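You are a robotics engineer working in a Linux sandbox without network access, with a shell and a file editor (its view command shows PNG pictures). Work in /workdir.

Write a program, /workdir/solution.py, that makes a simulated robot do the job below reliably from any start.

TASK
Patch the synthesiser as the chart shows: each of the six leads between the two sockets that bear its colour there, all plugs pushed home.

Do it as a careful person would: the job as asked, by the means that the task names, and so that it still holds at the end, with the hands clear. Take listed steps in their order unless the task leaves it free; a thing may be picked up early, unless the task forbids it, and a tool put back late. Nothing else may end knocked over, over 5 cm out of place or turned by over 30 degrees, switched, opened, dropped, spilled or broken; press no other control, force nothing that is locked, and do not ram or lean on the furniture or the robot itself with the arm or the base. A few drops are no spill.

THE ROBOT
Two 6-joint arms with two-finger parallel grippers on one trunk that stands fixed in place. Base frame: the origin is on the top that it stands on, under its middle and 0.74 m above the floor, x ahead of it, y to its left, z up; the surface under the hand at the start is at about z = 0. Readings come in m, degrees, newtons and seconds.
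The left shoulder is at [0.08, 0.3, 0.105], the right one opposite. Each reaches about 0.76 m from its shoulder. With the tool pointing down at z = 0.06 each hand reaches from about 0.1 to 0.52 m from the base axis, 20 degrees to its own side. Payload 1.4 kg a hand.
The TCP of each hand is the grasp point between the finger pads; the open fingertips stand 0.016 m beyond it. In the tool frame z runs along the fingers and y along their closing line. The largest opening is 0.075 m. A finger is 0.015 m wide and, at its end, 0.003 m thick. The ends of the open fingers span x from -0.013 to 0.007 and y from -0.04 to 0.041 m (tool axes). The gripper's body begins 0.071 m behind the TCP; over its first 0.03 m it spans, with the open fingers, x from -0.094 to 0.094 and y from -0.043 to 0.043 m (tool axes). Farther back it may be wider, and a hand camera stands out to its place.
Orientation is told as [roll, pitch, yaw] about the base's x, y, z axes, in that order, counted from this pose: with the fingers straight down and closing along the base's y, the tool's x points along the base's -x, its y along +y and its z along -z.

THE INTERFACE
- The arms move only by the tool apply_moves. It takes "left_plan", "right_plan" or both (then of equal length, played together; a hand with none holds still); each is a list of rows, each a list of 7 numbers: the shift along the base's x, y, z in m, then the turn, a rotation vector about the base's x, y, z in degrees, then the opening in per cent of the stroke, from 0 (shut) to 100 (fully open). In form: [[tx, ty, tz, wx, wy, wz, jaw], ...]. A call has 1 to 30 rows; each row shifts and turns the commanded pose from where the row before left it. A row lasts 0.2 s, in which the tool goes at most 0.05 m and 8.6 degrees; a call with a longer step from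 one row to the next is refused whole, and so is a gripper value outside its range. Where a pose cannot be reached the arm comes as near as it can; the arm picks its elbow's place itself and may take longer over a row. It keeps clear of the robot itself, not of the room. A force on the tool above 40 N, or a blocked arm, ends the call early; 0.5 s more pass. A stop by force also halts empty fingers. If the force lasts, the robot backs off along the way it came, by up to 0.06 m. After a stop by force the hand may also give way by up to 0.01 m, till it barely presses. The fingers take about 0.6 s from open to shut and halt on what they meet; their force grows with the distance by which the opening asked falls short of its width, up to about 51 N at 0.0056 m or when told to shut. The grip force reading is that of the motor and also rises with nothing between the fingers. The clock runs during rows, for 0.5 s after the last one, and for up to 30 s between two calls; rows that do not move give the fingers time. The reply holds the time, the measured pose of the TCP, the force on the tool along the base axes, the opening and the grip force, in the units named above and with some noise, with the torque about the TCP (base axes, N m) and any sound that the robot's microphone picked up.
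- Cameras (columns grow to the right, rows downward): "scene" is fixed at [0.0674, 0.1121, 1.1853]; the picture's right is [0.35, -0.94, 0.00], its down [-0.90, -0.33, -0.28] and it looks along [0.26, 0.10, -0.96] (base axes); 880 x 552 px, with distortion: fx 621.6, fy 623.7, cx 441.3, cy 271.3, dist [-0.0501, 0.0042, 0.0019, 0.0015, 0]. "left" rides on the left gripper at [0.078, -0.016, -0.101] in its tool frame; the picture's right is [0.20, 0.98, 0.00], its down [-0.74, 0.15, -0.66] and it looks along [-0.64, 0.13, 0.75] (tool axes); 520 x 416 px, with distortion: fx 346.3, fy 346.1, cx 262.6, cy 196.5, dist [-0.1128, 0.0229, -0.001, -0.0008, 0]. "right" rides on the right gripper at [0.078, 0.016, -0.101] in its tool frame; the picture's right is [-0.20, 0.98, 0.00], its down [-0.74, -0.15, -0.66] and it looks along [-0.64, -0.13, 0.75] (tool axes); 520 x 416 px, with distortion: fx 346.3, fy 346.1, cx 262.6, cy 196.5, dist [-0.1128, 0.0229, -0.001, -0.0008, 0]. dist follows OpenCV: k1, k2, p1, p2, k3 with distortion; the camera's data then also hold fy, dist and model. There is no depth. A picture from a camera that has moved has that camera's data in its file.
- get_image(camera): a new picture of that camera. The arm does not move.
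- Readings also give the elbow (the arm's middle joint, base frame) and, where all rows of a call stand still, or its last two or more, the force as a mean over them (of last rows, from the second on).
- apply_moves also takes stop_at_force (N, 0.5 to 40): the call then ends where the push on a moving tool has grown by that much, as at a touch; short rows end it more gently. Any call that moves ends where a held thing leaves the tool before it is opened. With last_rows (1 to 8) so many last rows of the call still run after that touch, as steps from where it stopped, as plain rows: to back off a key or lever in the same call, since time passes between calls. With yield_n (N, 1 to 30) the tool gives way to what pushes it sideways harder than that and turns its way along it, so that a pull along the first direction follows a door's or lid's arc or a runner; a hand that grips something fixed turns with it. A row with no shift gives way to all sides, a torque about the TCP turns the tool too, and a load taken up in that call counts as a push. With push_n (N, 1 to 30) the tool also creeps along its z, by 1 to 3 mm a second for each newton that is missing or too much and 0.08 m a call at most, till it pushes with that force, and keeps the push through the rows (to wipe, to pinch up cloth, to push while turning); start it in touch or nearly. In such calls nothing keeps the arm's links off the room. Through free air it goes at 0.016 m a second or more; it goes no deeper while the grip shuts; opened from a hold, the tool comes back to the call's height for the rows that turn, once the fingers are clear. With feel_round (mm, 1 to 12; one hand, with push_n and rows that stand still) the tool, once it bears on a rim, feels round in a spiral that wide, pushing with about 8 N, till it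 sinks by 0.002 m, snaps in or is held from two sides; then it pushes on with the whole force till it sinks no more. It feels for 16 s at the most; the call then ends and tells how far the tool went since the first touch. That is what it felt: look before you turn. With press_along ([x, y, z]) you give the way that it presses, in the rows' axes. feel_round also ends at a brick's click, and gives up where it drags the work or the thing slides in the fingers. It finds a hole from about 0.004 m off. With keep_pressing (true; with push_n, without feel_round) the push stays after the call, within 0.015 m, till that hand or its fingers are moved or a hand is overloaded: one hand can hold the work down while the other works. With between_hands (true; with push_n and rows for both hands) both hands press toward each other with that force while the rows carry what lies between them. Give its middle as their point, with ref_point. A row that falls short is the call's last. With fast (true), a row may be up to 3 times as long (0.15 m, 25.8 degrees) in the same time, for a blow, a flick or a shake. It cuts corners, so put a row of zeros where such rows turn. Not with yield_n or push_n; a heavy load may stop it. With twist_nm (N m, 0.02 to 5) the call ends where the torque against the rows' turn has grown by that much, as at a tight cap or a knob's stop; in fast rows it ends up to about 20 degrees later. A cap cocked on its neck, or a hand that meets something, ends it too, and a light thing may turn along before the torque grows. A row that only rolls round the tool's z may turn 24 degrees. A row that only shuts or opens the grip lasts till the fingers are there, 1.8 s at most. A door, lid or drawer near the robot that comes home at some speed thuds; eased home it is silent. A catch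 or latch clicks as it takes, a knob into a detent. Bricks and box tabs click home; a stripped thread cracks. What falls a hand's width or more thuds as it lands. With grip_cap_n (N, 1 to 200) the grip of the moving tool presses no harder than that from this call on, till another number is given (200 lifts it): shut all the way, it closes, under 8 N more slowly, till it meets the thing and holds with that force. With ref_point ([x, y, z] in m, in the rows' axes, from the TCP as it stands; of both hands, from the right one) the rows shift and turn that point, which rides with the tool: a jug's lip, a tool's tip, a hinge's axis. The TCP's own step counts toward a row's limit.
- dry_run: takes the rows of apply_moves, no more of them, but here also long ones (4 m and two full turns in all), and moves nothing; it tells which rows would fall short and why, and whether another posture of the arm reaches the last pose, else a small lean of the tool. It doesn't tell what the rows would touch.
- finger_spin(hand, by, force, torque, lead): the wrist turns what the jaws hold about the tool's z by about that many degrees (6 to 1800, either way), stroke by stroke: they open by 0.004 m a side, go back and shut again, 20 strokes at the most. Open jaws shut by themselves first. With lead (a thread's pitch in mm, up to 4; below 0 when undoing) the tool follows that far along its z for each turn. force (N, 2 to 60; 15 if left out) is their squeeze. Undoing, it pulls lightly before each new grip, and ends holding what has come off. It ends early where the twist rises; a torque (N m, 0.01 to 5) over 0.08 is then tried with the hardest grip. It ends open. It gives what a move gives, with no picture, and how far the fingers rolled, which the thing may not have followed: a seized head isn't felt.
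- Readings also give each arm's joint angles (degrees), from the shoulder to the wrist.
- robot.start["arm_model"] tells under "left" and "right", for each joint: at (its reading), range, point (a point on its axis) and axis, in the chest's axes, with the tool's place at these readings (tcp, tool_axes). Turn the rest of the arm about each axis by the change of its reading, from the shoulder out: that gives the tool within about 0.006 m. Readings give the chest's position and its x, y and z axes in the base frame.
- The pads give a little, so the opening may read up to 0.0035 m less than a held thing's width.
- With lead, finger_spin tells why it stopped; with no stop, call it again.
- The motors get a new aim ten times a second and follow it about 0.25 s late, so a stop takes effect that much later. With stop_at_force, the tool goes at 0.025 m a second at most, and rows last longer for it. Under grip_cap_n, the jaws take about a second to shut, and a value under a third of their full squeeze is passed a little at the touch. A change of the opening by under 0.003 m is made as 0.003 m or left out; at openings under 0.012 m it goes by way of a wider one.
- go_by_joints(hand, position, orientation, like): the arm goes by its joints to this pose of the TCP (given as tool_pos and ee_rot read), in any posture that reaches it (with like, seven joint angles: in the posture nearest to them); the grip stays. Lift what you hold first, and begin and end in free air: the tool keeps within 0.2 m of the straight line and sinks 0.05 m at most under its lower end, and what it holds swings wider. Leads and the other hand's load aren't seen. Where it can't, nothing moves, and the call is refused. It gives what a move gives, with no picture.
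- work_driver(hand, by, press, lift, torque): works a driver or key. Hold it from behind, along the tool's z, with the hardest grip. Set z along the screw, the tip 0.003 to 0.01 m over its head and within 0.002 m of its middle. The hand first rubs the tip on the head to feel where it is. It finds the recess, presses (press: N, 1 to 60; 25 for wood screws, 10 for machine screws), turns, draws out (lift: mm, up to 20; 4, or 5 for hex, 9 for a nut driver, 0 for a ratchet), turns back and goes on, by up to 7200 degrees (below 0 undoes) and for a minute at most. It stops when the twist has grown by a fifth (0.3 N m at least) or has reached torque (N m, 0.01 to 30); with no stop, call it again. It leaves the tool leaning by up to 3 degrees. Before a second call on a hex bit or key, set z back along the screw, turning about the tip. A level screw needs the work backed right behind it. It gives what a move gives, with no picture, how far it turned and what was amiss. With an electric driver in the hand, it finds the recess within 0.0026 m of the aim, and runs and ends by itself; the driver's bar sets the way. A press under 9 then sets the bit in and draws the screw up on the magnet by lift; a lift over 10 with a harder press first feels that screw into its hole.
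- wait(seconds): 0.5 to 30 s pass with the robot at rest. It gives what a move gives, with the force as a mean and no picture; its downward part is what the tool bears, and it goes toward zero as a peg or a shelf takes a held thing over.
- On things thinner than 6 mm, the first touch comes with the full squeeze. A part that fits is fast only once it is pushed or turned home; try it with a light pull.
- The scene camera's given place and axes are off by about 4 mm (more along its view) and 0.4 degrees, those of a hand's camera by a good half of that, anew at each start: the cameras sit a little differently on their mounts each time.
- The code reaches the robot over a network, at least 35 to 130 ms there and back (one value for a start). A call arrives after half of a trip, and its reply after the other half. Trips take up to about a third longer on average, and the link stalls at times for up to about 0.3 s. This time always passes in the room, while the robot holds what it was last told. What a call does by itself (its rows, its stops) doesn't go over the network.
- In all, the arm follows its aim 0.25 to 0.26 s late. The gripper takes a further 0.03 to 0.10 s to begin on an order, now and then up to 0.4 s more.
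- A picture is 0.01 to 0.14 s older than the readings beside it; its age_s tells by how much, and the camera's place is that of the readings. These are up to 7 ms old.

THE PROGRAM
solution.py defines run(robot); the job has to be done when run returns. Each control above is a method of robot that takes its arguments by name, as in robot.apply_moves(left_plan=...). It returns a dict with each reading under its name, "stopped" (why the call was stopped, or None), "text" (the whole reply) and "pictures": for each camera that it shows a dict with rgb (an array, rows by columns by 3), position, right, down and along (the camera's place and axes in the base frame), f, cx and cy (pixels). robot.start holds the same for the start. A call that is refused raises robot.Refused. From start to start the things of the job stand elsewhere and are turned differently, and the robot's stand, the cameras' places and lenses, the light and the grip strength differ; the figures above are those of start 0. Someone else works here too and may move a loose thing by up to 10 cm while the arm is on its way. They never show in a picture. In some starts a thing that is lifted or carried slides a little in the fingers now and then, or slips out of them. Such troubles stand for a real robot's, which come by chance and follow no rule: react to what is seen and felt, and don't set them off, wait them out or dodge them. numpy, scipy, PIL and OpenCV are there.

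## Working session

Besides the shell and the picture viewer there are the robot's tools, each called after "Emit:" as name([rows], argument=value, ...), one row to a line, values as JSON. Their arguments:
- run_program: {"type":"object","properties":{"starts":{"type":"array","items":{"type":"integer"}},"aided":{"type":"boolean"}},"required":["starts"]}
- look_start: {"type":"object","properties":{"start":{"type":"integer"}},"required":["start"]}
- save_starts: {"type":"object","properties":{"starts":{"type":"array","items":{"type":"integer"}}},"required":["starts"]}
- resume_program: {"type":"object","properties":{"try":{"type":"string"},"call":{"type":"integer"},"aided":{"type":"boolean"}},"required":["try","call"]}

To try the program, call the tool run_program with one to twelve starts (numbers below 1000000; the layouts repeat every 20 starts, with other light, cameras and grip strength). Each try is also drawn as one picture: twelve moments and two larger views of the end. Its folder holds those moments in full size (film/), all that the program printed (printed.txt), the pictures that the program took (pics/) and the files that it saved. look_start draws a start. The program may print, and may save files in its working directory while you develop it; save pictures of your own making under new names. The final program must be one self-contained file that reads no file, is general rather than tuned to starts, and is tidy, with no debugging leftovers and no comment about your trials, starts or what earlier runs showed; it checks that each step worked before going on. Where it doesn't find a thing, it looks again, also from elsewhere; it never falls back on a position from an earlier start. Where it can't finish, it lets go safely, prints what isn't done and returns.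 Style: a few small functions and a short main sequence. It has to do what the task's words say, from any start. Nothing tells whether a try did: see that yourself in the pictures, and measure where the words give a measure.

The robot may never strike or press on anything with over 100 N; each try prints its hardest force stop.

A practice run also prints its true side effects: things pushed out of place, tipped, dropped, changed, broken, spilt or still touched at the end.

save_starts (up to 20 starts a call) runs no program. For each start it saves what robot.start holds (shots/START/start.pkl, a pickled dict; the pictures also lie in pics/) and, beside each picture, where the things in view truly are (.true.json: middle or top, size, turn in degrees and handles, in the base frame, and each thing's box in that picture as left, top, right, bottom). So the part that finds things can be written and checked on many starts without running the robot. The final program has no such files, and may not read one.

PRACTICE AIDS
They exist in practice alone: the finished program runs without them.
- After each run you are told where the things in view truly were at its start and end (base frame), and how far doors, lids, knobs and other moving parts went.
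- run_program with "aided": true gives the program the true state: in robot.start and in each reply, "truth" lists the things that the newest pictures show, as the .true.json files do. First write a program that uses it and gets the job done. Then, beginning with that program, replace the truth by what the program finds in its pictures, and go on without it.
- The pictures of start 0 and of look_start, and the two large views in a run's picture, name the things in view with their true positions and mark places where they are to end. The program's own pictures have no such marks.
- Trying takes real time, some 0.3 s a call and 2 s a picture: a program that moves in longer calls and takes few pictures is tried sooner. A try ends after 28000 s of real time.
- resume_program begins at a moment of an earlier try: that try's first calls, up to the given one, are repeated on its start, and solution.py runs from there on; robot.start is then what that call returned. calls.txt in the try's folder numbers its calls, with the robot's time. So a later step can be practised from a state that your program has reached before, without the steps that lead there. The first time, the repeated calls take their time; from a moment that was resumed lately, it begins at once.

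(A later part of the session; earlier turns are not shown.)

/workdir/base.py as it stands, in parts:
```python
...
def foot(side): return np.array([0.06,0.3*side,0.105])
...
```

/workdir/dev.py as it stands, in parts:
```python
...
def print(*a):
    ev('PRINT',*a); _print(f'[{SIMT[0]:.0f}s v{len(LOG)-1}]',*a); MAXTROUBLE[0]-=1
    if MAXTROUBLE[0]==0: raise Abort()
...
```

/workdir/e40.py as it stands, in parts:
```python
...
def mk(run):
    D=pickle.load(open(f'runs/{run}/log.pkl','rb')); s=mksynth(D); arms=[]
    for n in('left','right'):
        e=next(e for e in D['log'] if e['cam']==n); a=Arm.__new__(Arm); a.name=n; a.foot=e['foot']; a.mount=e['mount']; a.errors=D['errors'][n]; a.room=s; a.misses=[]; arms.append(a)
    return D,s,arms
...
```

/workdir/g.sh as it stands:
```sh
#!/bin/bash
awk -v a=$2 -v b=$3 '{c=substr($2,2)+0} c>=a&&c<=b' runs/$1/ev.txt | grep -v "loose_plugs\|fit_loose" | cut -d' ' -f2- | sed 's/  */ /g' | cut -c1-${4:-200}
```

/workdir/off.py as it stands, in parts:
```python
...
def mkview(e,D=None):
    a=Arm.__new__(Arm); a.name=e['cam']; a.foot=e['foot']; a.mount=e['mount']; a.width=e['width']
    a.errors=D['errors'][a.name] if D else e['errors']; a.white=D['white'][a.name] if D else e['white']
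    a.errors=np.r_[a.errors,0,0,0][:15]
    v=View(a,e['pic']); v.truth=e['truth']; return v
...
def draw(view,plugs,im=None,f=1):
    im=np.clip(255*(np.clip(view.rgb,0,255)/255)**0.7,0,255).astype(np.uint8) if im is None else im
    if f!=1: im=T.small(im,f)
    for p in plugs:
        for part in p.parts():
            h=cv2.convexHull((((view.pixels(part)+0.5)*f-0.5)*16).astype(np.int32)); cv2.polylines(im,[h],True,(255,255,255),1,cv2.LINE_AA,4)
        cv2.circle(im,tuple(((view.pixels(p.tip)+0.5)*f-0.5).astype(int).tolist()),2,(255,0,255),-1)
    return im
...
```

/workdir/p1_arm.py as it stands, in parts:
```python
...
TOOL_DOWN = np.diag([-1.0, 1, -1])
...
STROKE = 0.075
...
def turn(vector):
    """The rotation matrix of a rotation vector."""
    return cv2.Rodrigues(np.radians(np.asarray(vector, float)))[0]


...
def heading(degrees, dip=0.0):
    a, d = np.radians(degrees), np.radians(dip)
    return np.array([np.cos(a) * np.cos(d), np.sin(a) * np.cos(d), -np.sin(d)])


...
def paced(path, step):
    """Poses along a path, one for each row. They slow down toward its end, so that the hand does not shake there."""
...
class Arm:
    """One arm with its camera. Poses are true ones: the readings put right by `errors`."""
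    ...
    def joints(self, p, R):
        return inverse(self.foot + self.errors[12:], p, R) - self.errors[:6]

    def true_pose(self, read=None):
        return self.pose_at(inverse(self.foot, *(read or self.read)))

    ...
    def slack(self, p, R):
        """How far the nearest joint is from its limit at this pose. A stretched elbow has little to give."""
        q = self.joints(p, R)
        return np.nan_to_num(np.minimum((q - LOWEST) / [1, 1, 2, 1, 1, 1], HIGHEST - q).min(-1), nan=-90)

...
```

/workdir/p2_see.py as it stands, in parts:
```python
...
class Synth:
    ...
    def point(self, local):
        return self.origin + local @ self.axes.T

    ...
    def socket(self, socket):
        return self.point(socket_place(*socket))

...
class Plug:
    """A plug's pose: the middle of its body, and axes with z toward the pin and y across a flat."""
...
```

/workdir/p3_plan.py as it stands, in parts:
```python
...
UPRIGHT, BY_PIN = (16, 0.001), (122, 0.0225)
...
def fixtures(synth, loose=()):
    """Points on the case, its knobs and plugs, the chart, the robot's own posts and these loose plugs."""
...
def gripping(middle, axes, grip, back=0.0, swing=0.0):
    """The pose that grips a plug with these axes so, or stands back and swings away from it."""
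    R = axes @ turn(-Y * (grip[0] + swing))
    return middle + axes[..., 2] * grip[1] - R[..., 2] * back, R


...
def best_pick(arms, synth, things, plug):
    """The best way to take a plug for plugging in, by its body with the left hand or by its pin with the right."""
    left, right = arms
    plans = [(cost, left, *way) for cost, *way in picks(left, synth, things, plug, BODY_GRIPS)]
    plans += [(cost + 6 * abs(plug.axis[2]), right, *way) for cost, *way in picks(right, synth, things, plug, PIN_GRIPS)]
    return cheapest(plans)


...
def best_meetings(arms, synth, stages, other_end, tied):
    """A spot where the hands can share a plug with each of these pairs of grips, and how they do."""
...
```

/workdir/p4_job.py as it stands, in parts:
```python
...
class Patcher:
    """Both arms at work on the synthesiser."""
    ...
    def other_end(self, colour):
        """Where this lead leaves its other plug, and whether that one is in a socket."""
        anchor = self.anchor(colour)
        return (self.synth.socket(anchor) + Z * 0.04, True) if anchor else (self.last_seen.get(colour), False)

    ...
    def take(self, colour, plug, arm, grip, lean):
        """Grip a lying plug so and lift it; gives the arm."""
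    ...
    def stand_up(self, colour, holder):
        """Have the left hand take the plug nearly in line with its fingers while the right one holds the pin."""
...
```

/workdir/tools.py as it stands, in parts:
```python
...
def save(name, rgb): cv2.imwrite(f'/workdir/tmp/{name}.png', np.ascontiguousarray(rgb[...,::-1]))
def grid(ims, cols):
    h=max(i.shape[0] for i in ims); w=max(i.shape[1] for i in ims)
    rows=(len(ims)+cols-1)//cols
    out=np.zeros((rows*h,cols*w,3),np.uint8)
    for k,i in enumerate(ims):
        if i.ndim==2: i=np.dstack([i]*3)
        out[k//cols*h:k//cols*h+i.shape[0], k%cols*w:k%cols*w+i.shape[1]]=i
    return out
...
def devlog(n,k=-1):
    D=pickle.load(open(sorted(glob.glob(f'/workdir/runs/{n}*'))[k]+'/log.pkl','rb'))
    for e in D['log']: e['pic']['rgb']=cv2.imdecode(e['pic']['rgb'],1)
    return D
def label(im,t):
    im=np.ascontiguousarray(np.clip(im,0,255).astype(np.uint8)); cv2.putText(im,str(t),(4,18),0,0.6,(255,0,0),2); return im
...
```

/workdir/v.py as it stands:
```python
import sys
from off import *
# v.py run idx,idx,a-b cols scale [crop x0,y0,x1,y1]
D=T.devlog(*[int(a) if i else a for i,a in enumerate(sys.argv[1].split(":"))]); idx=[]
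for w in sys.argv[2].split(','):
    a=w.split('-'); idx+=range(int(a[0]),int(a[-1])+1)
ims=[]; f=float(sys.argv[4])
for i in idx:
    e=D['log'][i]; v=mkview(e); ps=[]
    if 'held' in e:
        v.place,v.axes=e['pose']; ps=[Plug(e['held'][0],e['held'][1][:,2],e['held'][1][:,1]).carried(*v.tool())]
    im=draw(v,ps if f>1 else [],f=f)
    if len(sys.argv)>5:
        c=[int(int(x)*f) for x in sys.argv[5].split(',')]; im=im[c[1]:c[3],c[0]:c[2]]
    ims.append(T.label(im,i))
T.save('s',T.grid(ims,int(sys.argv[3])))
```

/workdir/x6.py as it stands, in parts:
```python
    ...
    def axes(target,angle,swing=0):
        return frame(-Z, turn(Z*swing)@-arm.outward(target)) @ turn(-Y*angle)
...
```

```bash
cd /workdir && grep -n "def devlog" -A8 tools.py; grep "orange" runs/052_start13/ev.txt | head -12 | cut -c1-200; grep "orange" runs/052_start19/ev.txt | head -12 | cut -c1-200;  python3 v.py 052_start13 152-157 3 0.8; ./g.sh 052_start19 524 640 200
```

```text
30:def devlog(n,k=-1):
31-    D=pickle.load(open(sorted(glob.glob(f'/workdir/runs/{n}*'))[k]+'/log.pkl','rb'))
32-    for e in D['log']: e['pic']['rgb']=cv2.imdecode(e['pic']['rgb'],1)
33-    return D
34-def label(im,t):
35-    im=np.ascontiguousarray(np.clip(im,0,255).astype(np.uint8)); cv2.putText(im,str(t),(4,18),0,0.6,(255,0,0),2); return im
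36-def small(im,f): return cv2.resize(im,None,fx=f,fy=f,interpolation=cv2.INTER_AREA if f<1 else cv2.INTER_CUBIC)
56/63 c25 v10 pair_up {'yellow': [(0, 1), (3, 0)], 'red': [(1, 0), (0, 0)], 'blue': [(1, 1), (4, 0)], 'green': [(2, 2), (4, 1)], 'purple': [(3, 1), (5, 1)], 'orange': [(5, 0), (4, 2)]}
378/622 c182 v54 loose_plugs orange [351. 768.  22.] h55 d50; [317. 757.  23.] h55 d55
491/857 c238 v66 loose_plugs orange [338. 768.  24.] h65 d58
785/1543 c414 v113 loose_plugs orange [210.  88.  15.] h179 d-0; [210.  53.  14.] h-179 d-0
1114/2147 c580 v151 ----- start orange
1128/2155 c584 v152 loose_plugs orange [361. 820.  13.] h69 d25
1153/2178 c590 v154 loose_plugs orange [348. 872.   8.] h79 d11
1189/2213 c605 v160 loose_plugs orange [210.  87.  15.] h180 d0; [208.  53.  16.] h-177 d10
1197/2220 c607 v161 loose_plugs orange [209.  89.  15.] h179 d-3; [207.  55.  15.] h-180 d-2
1291/2397 c648 v169 held_plug orange [ 0.7  1.6 -0.5] tip(5, 0)[-1.6  2.3 27.6] sw-0
1293/2404 c650 v170 held_plug orange [ 0.6  1.5 -0.6] tip(5, 0)[-4.2  3.1  8. ] sw-0
1295/2408 c652 v171 held_plug orange [ 0.6  1.4 -0.6] tip(5, 0)[-1.8  1.8  7.2] sw-0
52/60 c22 v9 pair_up {'yellow': [(0, 1), (3, 0)], 'red': [(1, 0), (0, 0)], 'blue': [(1, 1), (4, 0)], 'green': [(2, 2), (4, 1)], 'purple': [(3, 1), (5, 1)], 'orange': [(4, 2), (5, 0)]}
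231/416 c112 v39 loose_plugs orange [387. 609.  20.] h71 d46
600/1035 c301 v83 loose_plugs orange [ 224. -106.   18.] h176 d17
702/1236 c353 v96 loose_plugs orange [228. -71.  16.] h180 d13; [ 228. -106.   15.] h180 d-0
1027/1924 c518 v134 ----- start orange
1082/1963 c538 v141 loose_plugs orange [226. -72.  19.] h178 d18; [ 226. -106.   16.] h-180 d10
1090/1970 c540 v142 loose_plugs orange [ 228. -104.   14.] h-179 d-4; [226. -71.  14.] h-178 d-4
1177/2119 c576 v149 held_plug orange [-1.4  0.9 -1.9] tip(5, 0)[-3.4  0.7 30.1] sw15
1179/2125 c578 v150 held_plug orange [-1.5  0.9 -2. ] tip(5, 0)[-3.3  2.5  8.1] sw15
1181/2130 c580 v151 held_plug orange [-1.4  0.8 -1.9] tip(5, 0)[-2.7  1.2  7.7] sw15
1182/2134 c582 v152 held_plug orange [-1.5  0.9 -2. ] tip(5, 0)[-0.5 -0.9  6.3] sw15
1184/2139 c584 v153 held_plug orange [-1.4  0.9 -1.9] tip(5, 0)[-1.8  1.5  0.7] sw15
c524 v135 ! None ['right hand out of reach, approached as far as the arm can: row 4 (row 4: the arm would meet the other arm; short by 0.024 m and 2.0 degrees)']
c540 v142 measure ok [225. -72. 16.] h180 d1
c544 v143 refit lL d[-2. 3.3 -4.3] t3 m0.88 [229. -75. 18.] h-177 d-0 q[-58 2 34 21 -7 -64]
c546 v144 refit lL d[ 0.2 -1.9 0.9] t3 m0.88 [228. -73. 18.] h180 d2 q[-65 29 -8 62 7 -70]
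c549 v144 grip left w0.0109
c550 v144 take left a100 l0 w0.0109
c550 v144 best_meetings span212 [250. -50. 220.] h153 d-8 [250. -50. 220.] h-73 d41
c554 v145 refit rH d[-0.4 0.6 2. ] t5 m0.89 [250. -50. 221.] h149 d-11 q[ 35 -21 9 68 22 72]
c556 v146 refit rH d[-0.1 0.6 0.1] t1 m0.91 [250. -50. 221.] h150 d-11 q[ 69 -20 10 69 -28 108]
c559 v146 grip right w0.002
c565 v147 refit lH d[ 5.7 -0.2 -2.3] t3 m0.85 [250. -52. 224.] h-74 d38 q[-57 -27 29 25 -3 -43]
c567 v148 refit lH d[-0. 0.1 0. ] t2 m0.89 [250. -52. 224.] h-75 d40 q[-57 -22 27 26 1 -72]
c570 v148 grip left w0.0112
c576 v149 held_plug orange [-1.4 0.9 -1.9] tip(5, 0)[-3.4 0.7 30.1] sw15
c578 v150 held_plug orange [-1.5 0.9 -2. ] tip(5, 0)[-3.3 2.5 8.1] sw15
c580 v151 held_plug orange [-1.4 0.8 -1.9] tip(5, 0)[-2.7 1.2 7.7] sw15
c582 v152 held_plug orange [-1.5 0.9 -2. ] tip(5, 0)[-0.5 -0.9 6.3] sw15
c584 v153 held_plug orange [-1.4 0.9 -1.9] tip(5, 0)[-1.8 1.5 0.7] sw15
c586 v153 rock 14 1.5: -4.9/6 False
c591 v153 ! None ['heard: snap']
c591 v153 rock 19 -4.9: -5.9/12 -6.5/14 -7.5/10 -8.8/13 -12.7/15 True
c595 v153 rock 19 -12.7: -12.1/8 -12.4/13 -12.8/15 -13.2/12 False
c599 v154 gap_under (5, 0) 1.5
c599 v154 let_go 1.5
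c599 v154 plug_in ===== orange (5, 0)
c599 v154 ----- start orange
c604 v156 measure ok [ 341. -232. 11.] h-109 d12
c609 v157 refit lL d[-4. 7.2 2.2] t13 m0.77 [ 347. -237. 14.] h-119 d3 q[-65 31 9 -1 -4 61]
c611 v158 refit lL d[ 12.3 -14.7 -12.5] t21 m0.47 [ 341. -218. 3.] h-99 d-3 q[-55 54 -40 45 -34 57]
c613 v159 refit lL d[ 8.9 -5.9 -15.4] t20 m0.59 [ 338. -203. -7.] h-83 d-16 q[-55 49 -29 37 -35 58]
c613 v159 PRINT Lead between sockets (5, 0) and (4, 2): the plug does not lie as it seemed to.
c613 v159 ----- start orange
c620 v161 measure ok [ 342. -232. 11.] h-108 d18
c625 v162 refit lL d[-4.6 7. 2.6] t15 m0.80 [ 347. -238. 14.] h-92 d19 q[-59 34 -1 11 -22 59]
c627 v163 refit lL d[ 1.4 2.7 -1.2] t27 m0.81 [ 350. -236. 14.] h-64 d24 q[-58 47 -28 31 -21 28]
c627 v163 PRINT Lead between sockets (5, 0) and (4, 2): the plug does not lie as it seemed to.
c627 v163 ----- start orange
c634 v165 measure ok [ 342. -231. 10.] h-108 d17
c639 v166 refit lL d[-4.9 7.7 1.9] t18 m0.85 [ 348. -237. 14.] h-119 d3 q[-73 34 8 -3 17 66]
```

View /workdir/tmp/s.png

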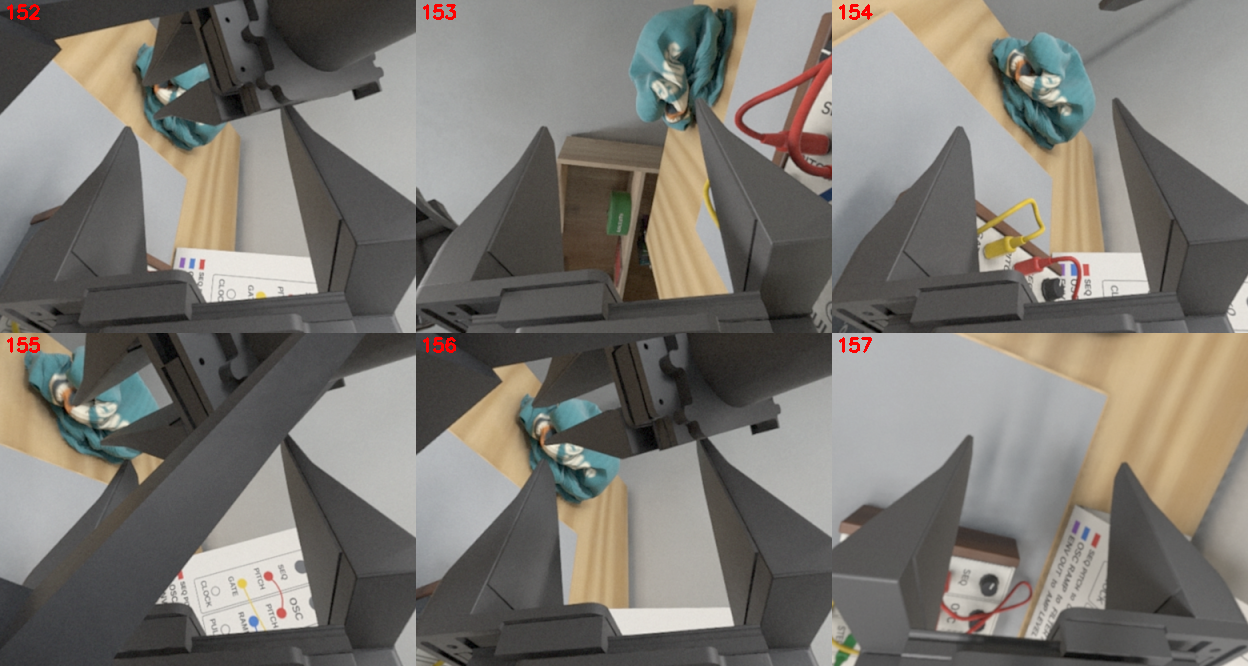

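```bash
cd /workdir && cat v3.py; python3 v.py 052_start19 156-159,162-163,166-167 4 0.75; ./g.sh 052_start19 639 660 200
```

```text
import sys
from off import *
# v3.py half scale run:k:idx ... : crop with outline + colour mask
h=int(sys.argv[1]); f=float(sys.argv[2]); ims=[]; cache={}
for w in sys.argv[3:]:
    run,k,i=w.split(':'); i=int(i)
    D=cache.setdefault((run,k),None) or T.devlog(run,int(k)); cache[run,k]=D
    e=D['log'][i]; v=mkview(e)
    if 'plug' in e: m,ax=e['plug']; ps=[Plug(m,ax[:,2],ax[:,1])]
    else: v.place,v.axes=e['pose']; ps=[Plug(e['held'][0],e['held'][1][:,2],e['held'][1][:,1]).carried(*v.tool())]
    op=cv2.imdecode(e['open'],0)/255 if 'open' in e else v.open
    c=(np.clip(v.pixels(ps[0].middle),h,np.subtract(v.size,h))*f).astype(int); H=int(h*f)
    mk=np.dstack([v.colour(e['colour'])*255]*2+[(1-op)*120]).astype(np.uint8)
    ims.append(np.vstack([T.label(im[c[1]-H:c[1]+H,c[0]-H:c[0]+H],w[4:]) for im in (draw(v,ps,f=f),draw(v,ps,mk,f=f))]))
T.save('s',T.grid(ims,6))
c639 v166 refit lL d[-4.9 7.7 1.9] t18 m0.85 [ 348. -237. 14.] h-119 d3 q[-73 34 8 -3 17 66]
c641 v167 refit lL d[ 1.1 -2.4 -1. ] t9 m0.67 [ 347. -235. 12.] h-110 d1 q[-60 48 -28 35 -18 59]
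c644 v167 grip left w0.0109
c645 v167 take left a-55 l24 w0.0109
c645 v167 best_meetings span123 [350. 0. 220.] h-55 d-0 [350. 0. 220.] h-115 d38
c650 v168 refit rH d[ 3.3 -0.3 -1.3] t9 m0.83 [348. -1. 212.] h-60 d8 q[ 60 -15 17 38 -19 -73]
c652 v169 refit rH d[-0.7 0.6 0.2] t0 m0.90 [349. -1. 213.] h-60 d8 q[ 33 -20 31 21 34 -79]
c655 v169 grip right w0.002
```

View /workdir/tmp/s.png

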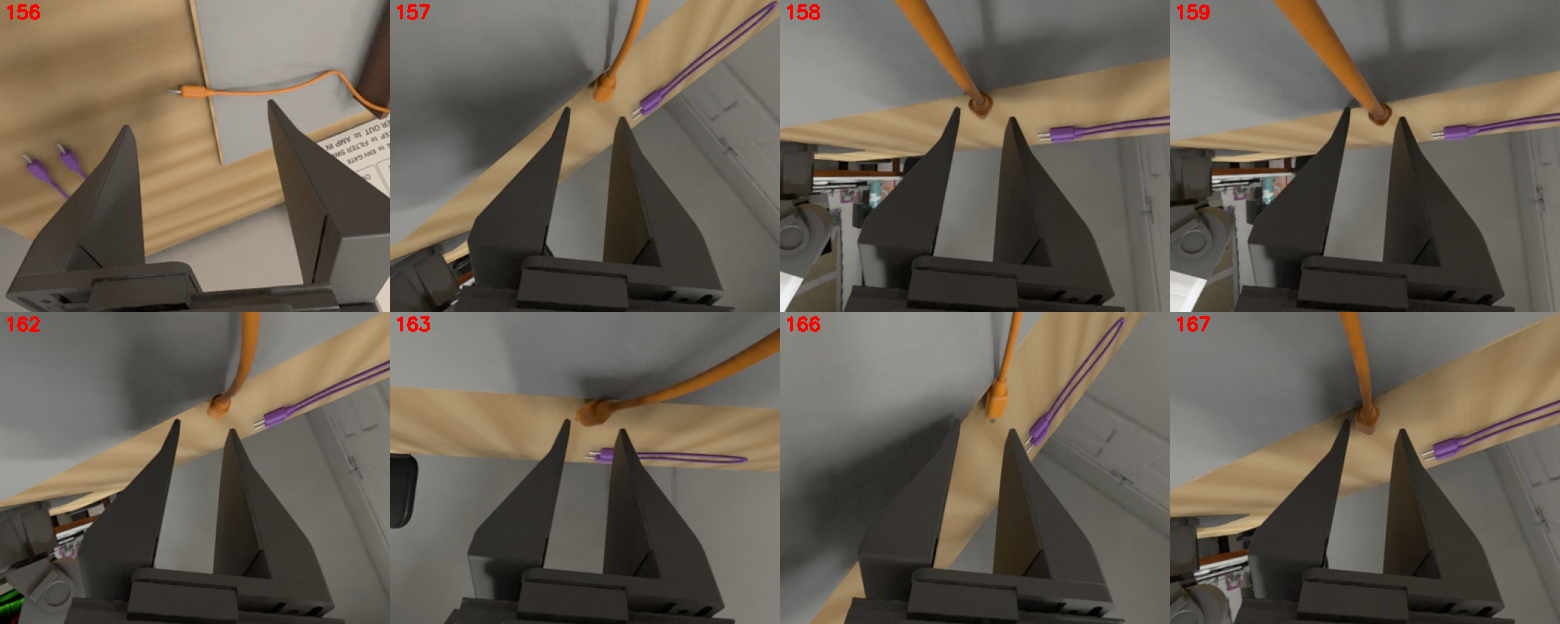

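```bash
cd /workdir && cat runs/05[02]_start*/ev.txt | grep " take " | awk '{print $5,$6}' | sort | uniq -c | awk '{printf "%s:%s x%s; ",$2,$3,$1}'; echo; grep -H -B4 " take .* a-[3-7]" runs/05[02]_start*/ev.txt | grep "refit\|take" | cut -c6-190 | sed 's/ev.txt.//; s/  */ /g' | cut -d' ' -f1,3-
```

```text
left:a-45 x7; left:a-55 x4; left:a-65 x5; left:a-75 x7; left:a100 x15; left:a60 x2; left:a70 x9; left:a80 x42; left:a90 x58; right:a-90 x1; right:a114 x63; right:a122 x1; right:a130 x1; 
050_start10/1509/2657 v143 refit lL d[ 0.2 -1.1 -0.5] t8 m0.87 [344. 500. 24.] h88 d14 err[-4. 1. -1.] T67/81 q[ 49 3 30 39 -19 -46]
050_start10/1514/2665 v144 refit lL d[ 0.7 0.6 -1.1] t5 m0.80 [343. 499. 23.] h82 d13 err[-3. 2. -2.] T67/81 q[ 33 21 5 63 8 -47]
050_start10/1522/2678 v144 take left a-65 l0 w0.0112
050_start12/1571/2736 v176 refit lL d[-1.9 6. 0.7] t5 m0.66 [ 288. -228. 19.] h-97 d13 err[-7. 1. -4.] T76/251 q[-71 31 0 15 3 49]
050_start12/1575/2741 v177 refit lL d[ 1. -0.6 -1. ] t2 m0.65 [ 288. -226. 18.] h-99 d13 err[-6. 0. -5.] T76/251 q[-64 53 -43 51 -13 33]
050_start12/1582/2748 v177 take left a-45 l0 w0.0152
050_start2/567/936 v66 refit lL d[ 1.5 0. -3.7] t10 m0.89 [382. 658. 13.] h89 d-10 err[-4. 2. 0.] T82/85 q[ 60 23 8 27 -18 -34]
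050_start2/571/941 v67 refit lL d[ 0.8 -1.9 -2.1] t13 m0.83 [384. 656. 12.] h76 d-9 err[-3. -1. -2.] T82/85 q[ 45 32 -8 43 18 -43]
050_start2/574/945 v68 refit lL d[ 0. 0.2 -0.2] t6 m0.78 [383. 655. 12.] h79 d-15 err[-4. -0. -2.] T82/85 q[ 45 32 -7 42 17 -30]
050_start2/581/963 v68 take left a-75 l0 w0.0108
050_start3/1017/1735 v117 refit lL d[ 0.4 -0.1 -2. ] t1 m0.96 [324. 411. 20.] h79 d13 err[-2. 2. -0.] T79/78 q[ 40 34 -5 83 -17 -32]
050_start3/1020/1757 v118 refit lL d[-0.2 -0.9 0.5] t9 m0.87 [325. 412. 20.] h78 d4 err[-2. 1. 0.] T79/78 q[ 28 9 22 57 2 -49]
050_start3/1027/1765 v118 take left a-75 l0 w0.0109
050_start3/1511/2655 v170 refit lL d[ 0.1 3.9 -1. ] t3 m0.67 [ 293. -222. 17.] h-110 d2 err[-5. 4. -5.] T88/71 q[-66 28 10 4 -12 56]
050_start3/1516/2661 v171 refit lL d[ 0.4 -1.1 -0.4] t4 m0.69 [ 292. -222. 16.] h-113 d-0 err[-4. 3. -5.] T88/71 q[-59 47 -28 39 -31 45]
050_start3/1523/2673 v171 take left a-45 l0 w0.0109
050_start5/1611/2654 v182 refit lL d[ 1.5 2.8 -3.1] t6 m0.80 [ 324. -160. 19.] h-119 d-2 err[-4. 5. -6.] T90/60 q[-59 21 14 16 -16 65]
050_start5/1616/2662 v183 refit lL d[ 0.3 0.1 -0.4] t4 m0.77 [ 325. -160. 19.] h-120 d-6 err[-4. 5. -6.] T90/60 q[-51 49 -33 60 -36 64]
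050_start5/1623/2673 v183 take left a-55 l0 w0.011
050_start7/498/838 v53 refit lL d[ 0.5 -0.6 -1.2] t11 m0.87 [362. 457. 10.] h86 d-2 err[ 0. 1. -2.] T80/86 q[ 45 -4 40 27 -18 -46]
050_start7/502/866 v54 refit lL d[ 0.4 -0.5 -1. ] t11 m0.85 [362. 456. 9.] h75 d-6 err[ 0. -0. -3.] T80/86 q[ 25 11 19 48 15 -61]
050_start7/505/889 v55 refit lL d[ 0.1 -0.1 -0.2] t5 m0.80 [362. 456. 9.] h78 d-10 err[ 0. -0. -3.] T80/86 q[ 24 10 23 43 16 -51]
050_start7/512/937 v55 take left a-75 l0 w0.0145
050_start7/1820/3349 v224 refit lL d[-1.5 5.7 -0.1] t12 m0.86 [ 285. -210. 17.] h-106 d-10 err[-2. 6. -1.] T90/-11 q[-75 31 -2 21 13 33]
050_start7/1824/3354 v225 refit lL d[ 0.4 -1.7 -0.5] t13 m0.82 [ 284. -209. 16.] h-99 d-22 err[-2. 4. -1.] T90/-11 q[-64 53 -44 56 -15 32]
050_start7/1828/3359 v226 refit lL d[ 0.1 0.1 -0.5] t9 m0.81 [ 284. -209. 16.] h-101 d-30 err[-3. 4. -1.] T90/-11 q[-64 53 -43 56 -15 31]
050_start7/1835/3367 v226 take left a-65 l0 w0.011
050_start9/545/943 v71 refit lL d[ 0.7 -0.1 -1.8] t15 m0.87 [319. 628. 21.] h98 d-16 err[-3. 5. 2.] T90/268 q[ 64 11 23 26 -20 -35]
050_start9/549/948 v72 refit lL d[ 0.5 -0.9 -1.5] t15 m0.78 [320. 627. 20.] h82 d-17 err[-3. 4. -1.] T90/268 q[ 46 20 10 40 20 -48]
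050_start9/552/952 v73 refit lL d[ 0.2 -0.5 -0.5] t7 m0.73 [320. 626. 20.] h88 d-21 err[-3. 3. -1.] T90/268 q[ 45 19 13 35 20 -33]
050_start9/559/960 v73 take left a-75 l0 w0.0151
050_start9/1338/2338 v161 refit lL d[-0.4 -3.3 0.5] t30 m0.91 [305. -51. 16.] h-112 d22 q[-62 47 -32 77 9 31]
050_start9/1341/2341 v162 refit lL d[-0.4 1.3 0.5] t19 m0.91 [306. -52. 16.] h-121 d5 q[-53 39 -20 69 -16 56]
050_start9/1345/2345 v163 refit lL d[-0.1 -0. 0.1] t13 m0.85 [306. -52. 16.] h-124 d-8 q[-45 37 -18 70 -35 72]
050_start9/1352/2352 v163 take left a-55 l0 w0.0108
052_start11/486/895 v64 refit lL d[ 0.8 -1.1 -2.4] t6 m0.87 [353. 549. 12.] h94 d-3 err[-3. 1. -1.] T75/175 q[ 52 5 33 25 -15 -48]
052_start11/490/902 v65 refit lL d[ 0.2 -0.7 -0.3] t14 m0.84 [354. 549. 12.] h80 d-1 err[-3. -0. -1.] T75/175 q[ 37 23 5 54 14 -58]
052_start11/492/911 v66 refit lL d[ 0.1 0.7 -0.4] t6 m0.82 [353. 548. 11.] h85 d-4 err[-3. 1. -2.] T75/175 q[ 37 24 5 53 11 -44]
052_start11/499/958 v66 take left a-75 l0 w0.0109
052_start11/1408/2728 v176 refit lL d[ 0.9 3.6 -3.3] t5 m0.72 [ 290. -166. 24.] h-108 d-4 err[-6. 3. -5.] T92/70 q[-69 24 8 23 5 45]
052_start11/1412/2732 v177 refit lL d[ 0.3 0.1 -0.6] t8 m0.74 [ 290. -165. 23.] h-111 d-12 err[-6. 2. -5.] T92/70 q[-58 44 -29 56 -23 44]
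052_start11/1418/2741 v177 take left a-65 l0 w0.0109
052_start13/510/880 v68 refit lL d[ 0. -3. -1.2] t15 m0.87 [320. 667. 13.] h79 d-8 err[-5. -1. 4.] T82/75 q[ 73 31 -6 48 -28 -7]
052_start13/514/907 v69 refit lL d[-0.3 0.3 0.7] t14 m0.86 [320. 668. 14.] h66 d-14 err[-5. -0. 6.] T82/75 q[ 55 24 5 35 10 -18]
052_start13/517/922 v70 refit lL d[ 0.2 1.3 -1.2] t9 m0.81 [319. 667. 13.] h72 d-21 err[-4. 1. 5.] T82/75 q[55 18 15 24 9 -6]
052_start13/524/928 v70 take left a-75 l0 w0.011
052_start15/1359/2389 v166 refit lL d[-3.9 5.3 3.1] t2 m0.74 [ 328. -180. 11.] h-105 d12 err[-2. 6. 2.] T78/12 q[-62 25 11 13 -9 59]
052_start15/1363/2393 v167 refit lL d[ 1.6 -0.6 -1.7] t10 m0.63 [ 328. -178. 10.] h-109 d3 err[-0. 5. -0.] T78/12 q[-55 48 -31 49 -25 48]
052_start15/1370/2408 v167 take left a-45 l0 w0.0112
052_start16/1177/2232 v135 refit lL d[-6.5 3.4 7.9] t12 m0.75 [ 362. -278. 18.] h-64 d-8 err[-3. 4. 6.] T95/117 q[-75 56 -35 26 36 5]
052_start16/1180/2238 v136 refit lL d[ 0.7 -0.4 -0.9] t2 m0.56 [ 361. -278. 17.] h-64 d-5 err[-3. 4. 5.] T96/115 q[-64 53 -30 21 7 -7]
052_start16/1186/2244 v136 take left a-45 l0 w0.0107
052_start19/1325/2297 v166 refit lL d[-4.9 7.7 1.9] t18 m0.85 [ 348. -237. 14.] h-119 d3 q[-73 34 8 -3 17 66]
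052_start19/1328/2300 v167 refit lL d[ 1.1 -2.4 -1. ] t9 m0.67 [ 347. -235. 12.] h-110 d1 q[-60 48 -28 35 -18 59]
052_start19/1335/2310 v167 take left a-55 l24 w0.0109
052_start19/1579/2824 v195 refit lL d[-2.2 7.2 -0.1] t5 m0.75 [ 308. -234. 17.] h-112 d3 err[-6. 5. -1.] T86/71 q[-72 29 10 2 5 56]
052_start19/1582/2830 v196 refit lL d[ 0.8 0.4 -1.2] t1 m0.65 [ 309. -234. 17.] h-113 d2 err[-6. 6. -2.] T86/71 q[-63 47 -31 41 -18 46]
052_start19/1589/2844 v196 take left a-55 l12 w0.0109
052_start4/1306/2345 v150 refit lL d[-2.7 1.1 5. ] t7 m0.80 [ 304. -189. 18.] h-112 d-5 q[-64 40 -24 48 -8 44]
052_start4/1308/2349 v151 refit lL d[-0.3 1.6 0.1] t2 m0.78 [ 306. -189. 18.] h-112 d-7 q[-62 39 -16 37 -14 47]
052_start4/1315/2360 v151 take left a-65 l12 w0.0108
052_start4/1561/2809 v177 refit lL d[-3.3 4.2 2.8] t2 m0.61 [ 264. -232. 16.] h-111 d7 err[-6. 4. -1.] T80/-89 q[-69 26 12 4 -10 52]
052_start4/1565/2813 v178 refit lL d[ 0.6 -1.3 -0.6] t2 m0.63 [ 263. -231. 15.] h-112 d5 err[-5. 2. -2.] T80/-89 q[-63 48 -30 42 -27 40]
052_start4/1571/2826 v178 take left a-45 l0 w0.0108
052_start6/493/894 v63 refit lL d[ 1. -0.4 -2.2] t14 m0.80 [383. 661. 12.] h84 d-7 err[-5. 1. -3.] T82/184 q[ 42 35 -11 46 26 -54]
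052_start6/496/898 v64 refit lL d[-0.3 1.2 0.4] t11 m0.73 [382. 661. 13.] h91 d-15 err[-6. 2. -2.] T82/184 q[ 42 33 -6 40 22 -39]
052_start6/498/901 v65 refit lL d[ 1.3 0.2 -3.7] t15 m0.57 [381. 658. 10.] h77 d-21 err[-5. 1. -5.] T82/184 q[ 39 29 2 30 31 -46]
052_start6/505/925 v65 take left a-65 l0 w0.0109
052_start8/471/685 v58 refit lL d[ 0.3 -2.3 -1.2] t3 m0.91 [187. 103. 17.] h-100 d11 err[-0. 0. -3.] T83/171 q[-74 24 8 78 9 27]
052_start8/475/688 v59 refit lL d[-0.5 1.5 0.8] t6 m0.83 [188. 102. 17.] h-100 d5 err[-1. 2. -2.] T83/171 q[-63 -3 34 53 -4 39]
052_start8/481/695 v59 take left a-75 l0 w0.0109
052_start8/606/899 v71 refit lL d[ 0.2 -0. -0.1] t23 m0.78 [ 339. -140. 20.] h-112 d10 err[-1. 4. -5.] T90/239 q[-68 24 8 22 10 70]
052_start8/609/902 v72 refit lL d[ 0.3 0.2 -0.5] t8 m0.79 [ 340. -140. 20.] h-117 d3 err[-1. 4. -6.] T90/239 q[-61 46 -33 58 -4 54]
052_start8/616/909 v72 take left a-45 l12 w0.0152
052_start8/1689/3076 v206 refit lL d[-1.1 7.6 -0.5] t15 m0.67 [ 271. -226. 13.] h-97 d19 err[-3. 8. -2.] T77/-30 q[-71 28 7 10 -6 55]
052_start8/1692/3080 v207 refit lL d[ 0.9 -0.7 -0.8] t15 m0.76 [ 270. -225. 13.] h-110 d10 err[-2. 7. -4.] T77/-30 q[-68 54 -46 55 -12 33]
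052_start8/1695/3084 v208 refit lL d[-0.2 -0.2 0.2] t2 m0.67 [ 270. -225. 13.] h-109 d8 err[-3. 7. -4.] T77/-30 q[-63 51 -37 49 -27 43]
052_start8/1702/3097 v208 take left a-45 l0 w0.0109
```

```bash
cd /workdir && cat > e51.py <<'EOF'
from e40 import *
import traceback,collections
exec(open('/workdir/p4_job.py').read())
class Fake:
    def __init__(s): s.pose={}; s.rows=0
def fake_job(run):
    D,s,arms=mk(run); j=Patcher.__new__(Patcher); j.synth=s; j.left,j.right=j.arms=tuple(arms); j.last_seen={}; j.grasps={}; j.redo=set()
    for a in arms:
        a.opening=STROKE; a.hold=None; a.width=0.075; a.force=[0,0,0]
        side=np.sign(a.foot[1]); a.aim=a.read=(np.array([0.22,0.45*side,0.22]),turn(Z*45*side)@turn(-Y*30)@TOOL_DOWN)
    return j
TRACE=[]
def send(a,rows,**k):
    a.read=a.aim; a.width=a.opening or (0.002 if a.hold[1]>0.012 else 0.011); return ''
Arm.send=send
rng=np.random.default_rng(0); NOISE=[1]
def close_look(s,colour,plug,arm,giver,first):
    k=NOISE[0]*(1 if first else 0.25)
    return Plug(plug.middle+rng.normal(0,0.003*k,3),turn(rng.normal(0,4*k,3))@plug.axis,plug.axes[:,1])
Patcher.close_look=close_look
if __name__=='__main__':
    j=fake_job('052_start8'); NOISE[0]=0
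    for so in [(0,0),(1,0)]: j.synth.plugged[so]=1
    j.last_seen[2]=np.array([0.203,0.468,0.016]); p=Plug([.203,.433,.016],heading(180))
    try: j.stand_up(2,j.take(2,p,j.left,(90,-0.002),0))
    except Trouble: traceback.print_exc()
EOF
python3 e51.py
```

```text
(no output)
```

```bash
cd /workdir && cat > e52.py <<'EOF'
from e51 import *
import glob
runs=[r.split('/')[1] for r in sorted(glob.glob('runs/05[02]_start*'))]
ORDER=[(0,0),(1,0),(0,1),(3,0),(4,0),(1,1),(2,2),(4,1),(5,0),(4,2),(5,1),(3,1)]
def case(seed):
    r=np.random.default_rng(seed); run=runs[r.integers(len(runs))]; j=fake_job(run); s=j.synth; n=r.integers(12)
    for i,so in enumerate(ORDER[:n]): s.plugged[so]=i//2+1
    colour=n//2+1
    if n%2:
        side=1 if n in(1,3,7) else -1; a=s.socket(ORDER[n-1]); h=side*r.uniform(80,130)
        p=Plug((a+heading(h)*r.uniform(0.17,0.25))*[1,1,0]+Z*0.017,heading(h+r.normal(0,20),r.uniform(0,20)))
    else:
        if colour in(2,4): m=s.point(np.array([-0.11,r.uniform(0.22,0.33),0]))*[1,1,0]+Z*0.015; h=180
        elif colour==5: m=s.point(np.array([-0.11,-r.uniform(0.2,0.24),0]))*[1,1,0]+Z*0.015; h=180
        else: m=np.array([r.uniform(0.32,0.55),r.uniform(-0.5,-0.15),0.006]); h=180+r.normal(0,15)
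        p=Plug(m,heading(h)); j.last_seen[colour]=m+Y*0.035
    return run,j,colour,n,p
if __name__=='__main__':
  for seed in range(int(sys.argv[1]),int(sys.argv[2])):
    run,j,colour,n,p=case(seed)
    cost,*pick=best_pick(j.arms,j.synth,fixtures(j.synth),p)
    if cost==np.inf: print(seed,'nopick',p.middle); continue
    try:
        j.stand_up(colour,j.take(colour,p,*pick))
    except Trouble as t:
        tb=traceback.extract_tb(t.__traceback__); print(seed,run,n,pick[0].name,pick[1],t,'<'.join(f'{f.name}:{f.lineno}' for f in tb[::-1][:-1]),flush=True)
EOF
(timeout 500 python3 e52.py 0 120 > tmp/a.txt &  timeout 500 python3 e52.py 120 240 > tmp/b.txt; wait); cat tmp/a.txt tmp/b.txt
```

```text
7 nopick [0.1498 0.355  0.017 ]
36 050_start7 2 left (80, -0.002) the left hand cannot reach [0.278 0.232 0.211] follow:183<go:218<seize:191<hand_over:296<stand_up:305
72 nopick [ 0.3215 -0.419   0.006 ]
235 nopick [ 0.4241 -0.1534  0.017 ]
```

```bash
cd /workdir && cat > e53.py <<'EOF'
from e52 import *
f0=Arm.follow
def fo(a,poses,step=0.035,**k):
    P=list(paced([a.true_pose(a.aim),*poses],step)); sl=[float(a.slack(*p)) for p in P]
    if min(sl)<2:
        print(a.name,sys._getframe(1).f_code.co_name,sys._getframe(2).f_code.co_name)
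        for p in [a.true_pose(a.aim)]+P: print('   ',p[0],a.joints(*p).round())
    return f0(a,poses,step,**k)
Arm.follow=fo
import e51
for k in range(40):
    run,j,colour,n,p=case(36); e51.rng=np.random.default_rng(k)
    cost,*pick=best_pick(j.arms,j.synth,fixtures(j.synth),p)
    try: j.stand_up(colour,j.take(colour,p,*pick))
    except Trouble as t: print(k,t); break
EOF
timeout 500 python3 e53.py | tail -40
```

```text
left travel hand_over
    [0.2385 0.356  0.0375] [14. -1. 34. 62.  1. 11.]
    [0.2385 0.356  0.0668] [14. -3. 29. 69.  1. 11.]
    [0.2385 0.356  0.1018] [14. -5. 22. 77.  1. 11.]
    [0.2385 0.356  0.1368] [14. -9. 17. 82.  1. 11.]
    [0.2407 0.3513 0.1604] [ 14. -11.  13.  85.  -1.  11.]
    [0.2473 0.3373 0.1614] [ 15. -10.  12.  85.  -6.  11.]
    [0.2529 0.3218 0.1626] [ 16. -10.  12.  85. -12.  10.]
    [0.2573 0.3047 0.1638] [ 16. -10.  12.  84. -18.   9.]
    [0.2603 0.286  0.165 ] [ 16. -10.  14.  83. -24.   7.]
    [0.2614 0.2679 0.1662] [ 16. -12.  17.  81. -30.   6.]
    [0.261  0.2513 0.1673] [ 16. -15.  20.  79. -35.   4.]
    [0.2597 0.237  0.1682] [ 15. -17.  24.  76. -40.   3.]
    [0.2578 0.2249 0.169 ] [ 15. -19.  27.  74. -43.   1.]
    [0.2556 0.2152 0.1696] [ 14. -21.  29.  72. -46.  -0.]
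    [0.2537 0.208  0.1701] [ 14. -22.  31.  70. -49.  -1.]
    [0.2524 0.2032 0.1704] [ 14. -23.  32.  69. -50.  -2.]
    [0.2518 0.2007 0.1705] [ 14. -24.  33.  68. -51.  -3.]
left go seize
    [0.288  0.2427 0.2246] [ 19. -19.  14.  84. -56.  68.]
    [0.2869 0.2413 0.2229] [ 17. -17.  11.  86. -53.  65.]
    [0.2852 0.2394 0.2205] [ 14. -14.   8.  88. -50.  62.]
    [0.2835 0.2375 0.218 ] [ 12. -10.   5.  91. -47.  59.]
    [0.2818 0.2356 0.2156] [ 10.  -7.   2.  93. -45.  56.]
    [0.2801 0.2337 0.2132] [  8.  -3.  -0.  96. -42.  53.]
    [0.2784 0.2318 0.2107] [  6.   0.  -3.  99. -40.  50.]
    [0.2767 0.2299 0.2083] [  4.   4.  -5. 102. -39.  48.]
    [0.275  0.228  0.2058] [  3.   8.  -7. 105. -37.  45.]
    [0.2735 0.2262 0.2036] [  2.  11.  -9. 107. -36.  44.]
    [0.2722 0.2247 0.2017] [  1.  14. -10. 109. -35.  42.]
    [0.2711 0.2235 0.2001] [  0.  16. -11. 111. -35.  41.]
    [0.2702 0.2225 0.1989] [ -0.  18. -12. 112. -34.  40.]
    [0.2696 0.2217 0.1979] [ -0.  19. -12. 113. -34.  39.]
    [0.2691 0.2212 0.1973] [ -1.  20. -13. 114. -34.  39.]
    [0.2689 0.221  0.197 ] [ -1.  20. -13. 114. -34.  38.]
0 the left hand cannot reach [0.278 0.232 0.211]
```

```bash
cd /workdir && cat > e53.py <<'EOF'
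from e52 import *
run,j,colour,n,p=case(36)
stages=[((80,-0.002),BY_PIN),(UPRIGHT,BY_PIN)]
spot,ways=best_meetings(j.arms,j.synth,stages,*j.other_end(colour)); print(spot)
for grips,axes in zip(stages,ways):
    for a,g in zip(j.arms,grips):
        print(a.name,g,[a.joints(*gripping(spot,axes[a],g,*st)).round().tolist() for st in((0,0),(0.008,0),(0.02,0),(0.04,0),(0.04,32),(0.04,-32))])
EOF
timeout 500 python3 e53.py | tail -40
```

```text
[0.25 0.2  0.17]
left (80, -0.002) [[14.0, -24.0, 33.0, 68.0, -51.0, -3.0], [16.0, -23.0, 32.0, 72.0, -51.0, 0.0], [18.0, -22.0, 29.0, 77.0, -51.0, 5.0], [23.0, -20.0, 25.0, 85.0, -51.0, 13.0], [34.0, -61.0, 47.0, 64.0, -56.0, -13.0], [11.0, 12.0, 2.0, 107.0, -43.0, 28.0]]
right (122, 0.0225) [[72.0, 9.0, 15.0, 5.0, -10.0, 52.0], [72.0, 7.0, 16.0, 6.0, -11.0, 52.0], [72.0, 5.0, 17.0, 7.0, -11.0, 53.0], [73.0, 1.0, 19.0, 9.0, -11.0, 53.0], [89.0, 6.0, 39.0, -39.0, -50.0, 46.0], [60.0, 24.0, -25.0, 52.0, 21.0, 42.0]]
left (16, 0.001) [[7.0, -10.0, 22.0, 81.0, -49.0, 25.0], [9.0, -10.0, 20.0, 84.0, -49.0, 27.0], [11.0, -8.0, 17.0, 88.0, -48.0, 30.0], [15.0, -7.0, 13.0, 95.0, -48.0, 36.0], [35.0, -35.0, 39.0, 82.0, -65.0, 35.0], [-1.0, 20.0, -13.0, 114.0, -34.0, 38.0]]
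right (122, 0.0225) [[72.0, 7.0, 33.0, -29.0, -4.0, 1.0], [72.0, 5.0, 35.0, -29.0, -4.0, 1.0], [72.0, 2.0, 37.0, -28.0, -5.0, 1.0], [72.0, -3.0, 41.0, -27.0, -5.0, 1.0], [71.0, 27.0, 57.0, -106.0, -2.0, -1.0], [72.0, 14.0, -9.0, 37.0, -5.0, 3.0]]
```

```bash
cd /workdir && grep -H -A2 "grip left w0.011[3-9]\|grip left w0.01[23]" runs/0[45]*_start*/ev.txt | cut -c6-150 | sed 's/ev.txt.//; s/  */ /g' | cut -d' ' -f1,3-
```

```text
044_start0/361/517 v47 grip left w0.0123
044_start0/376/557 v49 held_plug T3/10/z95 lean16 red [-2. -0.2 -2.2] a16 m0.63 tip(1, 0)[ 2.5 -2.5 10. ] tilt1 F1.9
044_start0/378/562 v50 held_plug T3/10/z90 lean16 red [-2.1 -0.4 -2.2] a16 m0.69 tip(1, 0)[ 1.5 -2. 5.4] tilt1 F1.0

044_start5/164/196 v19 grip left w0.0114
044_start5/187/270 v21 held_plug T1/-180/z93 lean15 red [-0.5 -0. -1.1] a16 m0.84 tip(0, 0)[-0.4 0.1 10.6] tilt0 F2.9
044_start5/189/276 v22 held_plug T1/-180/z89 lean15 red [-0.5 0.1 -1.2] a16 m0.85 tip(0, 0)[0.6 0.3 6.2] tilt0 F-2.1

044_start5/1305/2240 v163 grip left w0.0114
044_start5/1325/2298 v165 held_plug orange [-5.8 1.4 -5.1] a16 m0.80 tip(5, 0)[ 2.5 0.2 14.8] tilt0 F2.4
044_start5/1326/2305 v166 held_plug orange [-0.7 -1.5 -0.6] a16 m0.51 tip(5, 0)[-1.5 -1.7 1.8] tilt0 F4.9

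044_start5/1367/2388 v171 grip left w0.0122
044_start5/1369/2394 v171 take left a-55 l0 w0.0122
044_start5/1369/2395 v171 best_meetings span344 [300. 150. 260.] h-49 d-19 [300. 150. 260.] h-91 d43

050_start5/538/902 v61 grip left w0.0114
050_start5/550/937 v62 held_plug T2/z116 yellow [-1.5 0.6 -1.9] tip(3, 0)[ 1.6 -2.1 30. ] sw0
050_start5/553/947 v63 held_plug T2/z93 yellow [-1.5 0.5 -1.9] tip(3, 0)[-3. 0.3 7.2] sw0

052_start13/570/1013 v74 grip left w0.012
052_start13/582/1039 v75 held_plug T10/z107 yellow [ 2. -0.2 0.6] tip(3, 0)[-6.1 -7.5 26.1] sw2
052_start13/584/1046 v76 held_plug T8/z91 yellow [ 1.9 -0. 0.6] tip(3, 0)[ 0.9 -2.3 10. ] sw1

052_start13/734/1413 v106 grip left w0.0113
052_start13/752/1459 v107 held_plug T1/z111 blue [2.2 1.4 0.6] tip(4, 0)[-3.5 1.9 26.2] sw-0
052_start13/754/1467 v108 held_plug T1/z95 blue [2. 1.3 0.4] tip(4, 0)[-3.3 1.3 9.6] sw0

052_start16/507/878 v63 grip left w0.0115
052_start16/519/907 v64 held_plug T1/z112 yellow [ 0. 1.1 -0.9] tip(3, 0)[ 0.7 2.2 26.2] sw-0
052_start16/521/914 v65 held_plug T1/z94 yellow [-0. 0.9 -0.9] tip(3, 0)[-1.3 0.8 8.2] sw-0

052_start16/1449/2648 v160 grip left w0.0118
052_start16/1456/2666 v160 ! stopped in row 18 (left hand): the force on the tool passed its limit at 200 N (the readings are from 
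052_start16/1456/2666 v160 PRINT Lead between sockets (5, 0) and (4, 2): the right arm stopped short.

052_start8/316/476 v45 grip left w0.0113
052_start8/328/505 v46 held_plug T1/z114 red [-1.4 1.2 -1.9] tip(1, 0)[ 2.7 -0.8 28.5] sw-0
052_start8/330/514 v47 held_plug T1/z96 red [-1.4 1.3 -1.9] tip(1, 0)[-2.3 0.7 9.9] sw-0

052_start8/529/764 v63 grip left w0.0113
052_start8/547/809 v64 held_plug T0/z111 yellow [ 0.5 1. -0.6] tip(3, 0)[-1. 0.7 26. ] sw-0
052_start8/550/817 v65 held_plug T1/z95 yellow [ 0.5 0.9 -0.6] tip(3, 0)[-3.5 1.8 9.6] sw0

052_start8/834/1315 v91 grip left w0.0113
052_start8/853/1375 v92 held_plug T1/z111 blue [ 0.5 0.8 -0.5] tip(4, 0)[-1.8 1. 26.3] sw-15
052_start8/856/1384 v93 held_plug T1/z92 blue [ 0.4 0.7 -0.6] tip(4, 0)[-3.4 2.5 7.5] sw-15

052_start8/1112/1839 v123 grip left w0.0113
052_start8/1132/1893 v124 held_plug T1/z115 green [-0.4 0.8 -1.1] tip(2, 2)[-1.9 4.2 30.1] sw-0
052_start8/1135/1903 v125 held_plug T1/z93 green [-0.4 0.8 -1.1] tip(2, 2)[-4.4 0.9 7.2] sw0 BLIND

052_start8/1747/3182 v212 grip left w0.0125
052_start8/1760/3222 v213 held_plug T5/z113 purple [1.7 0.1 0.4] tip(3, 1)[-1.9 -4.5 27.5] sw16
052_start8/1763/3235 v214 held_plug T3/z94 purple [1.4 0.5 0.1] tip(3, 1)[-3.7 1.9 9. ] sw15

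052_start8/1802/3409 v218 grip left w0.0121
052_start8/1829/3504 v218 rock 19 -9.8: -12.1/19 -12.6/16 -12.5/16 -12.4/16 -12.5/22 -12.5/18 -12.5/21 -12.2/20 -11.6/18 -12.7/15 -14
052_start8/1833/3519 v219 gap_under (3, 1) 1.5 T0
```

```bash
cd /workdir && cat > e54.py <<'EOF'
from off import *
ims=[]
for run,idx in (('052_start13',(74,75)),('052_start16',(63,64)),('052_start8',(212,213)),('050_start5',(61,62))):
    D=T.devlog(run)
    for i in idx:
        v=mkview(D['log'][i]); ims.append(T.label(draw(v,[],f=2)[40:400,340:700],f'{run[4:]} {i}'))
T.save('s',T.grid(ims,4))
EOF
python3 e54.py
```

```text
(no output)
```

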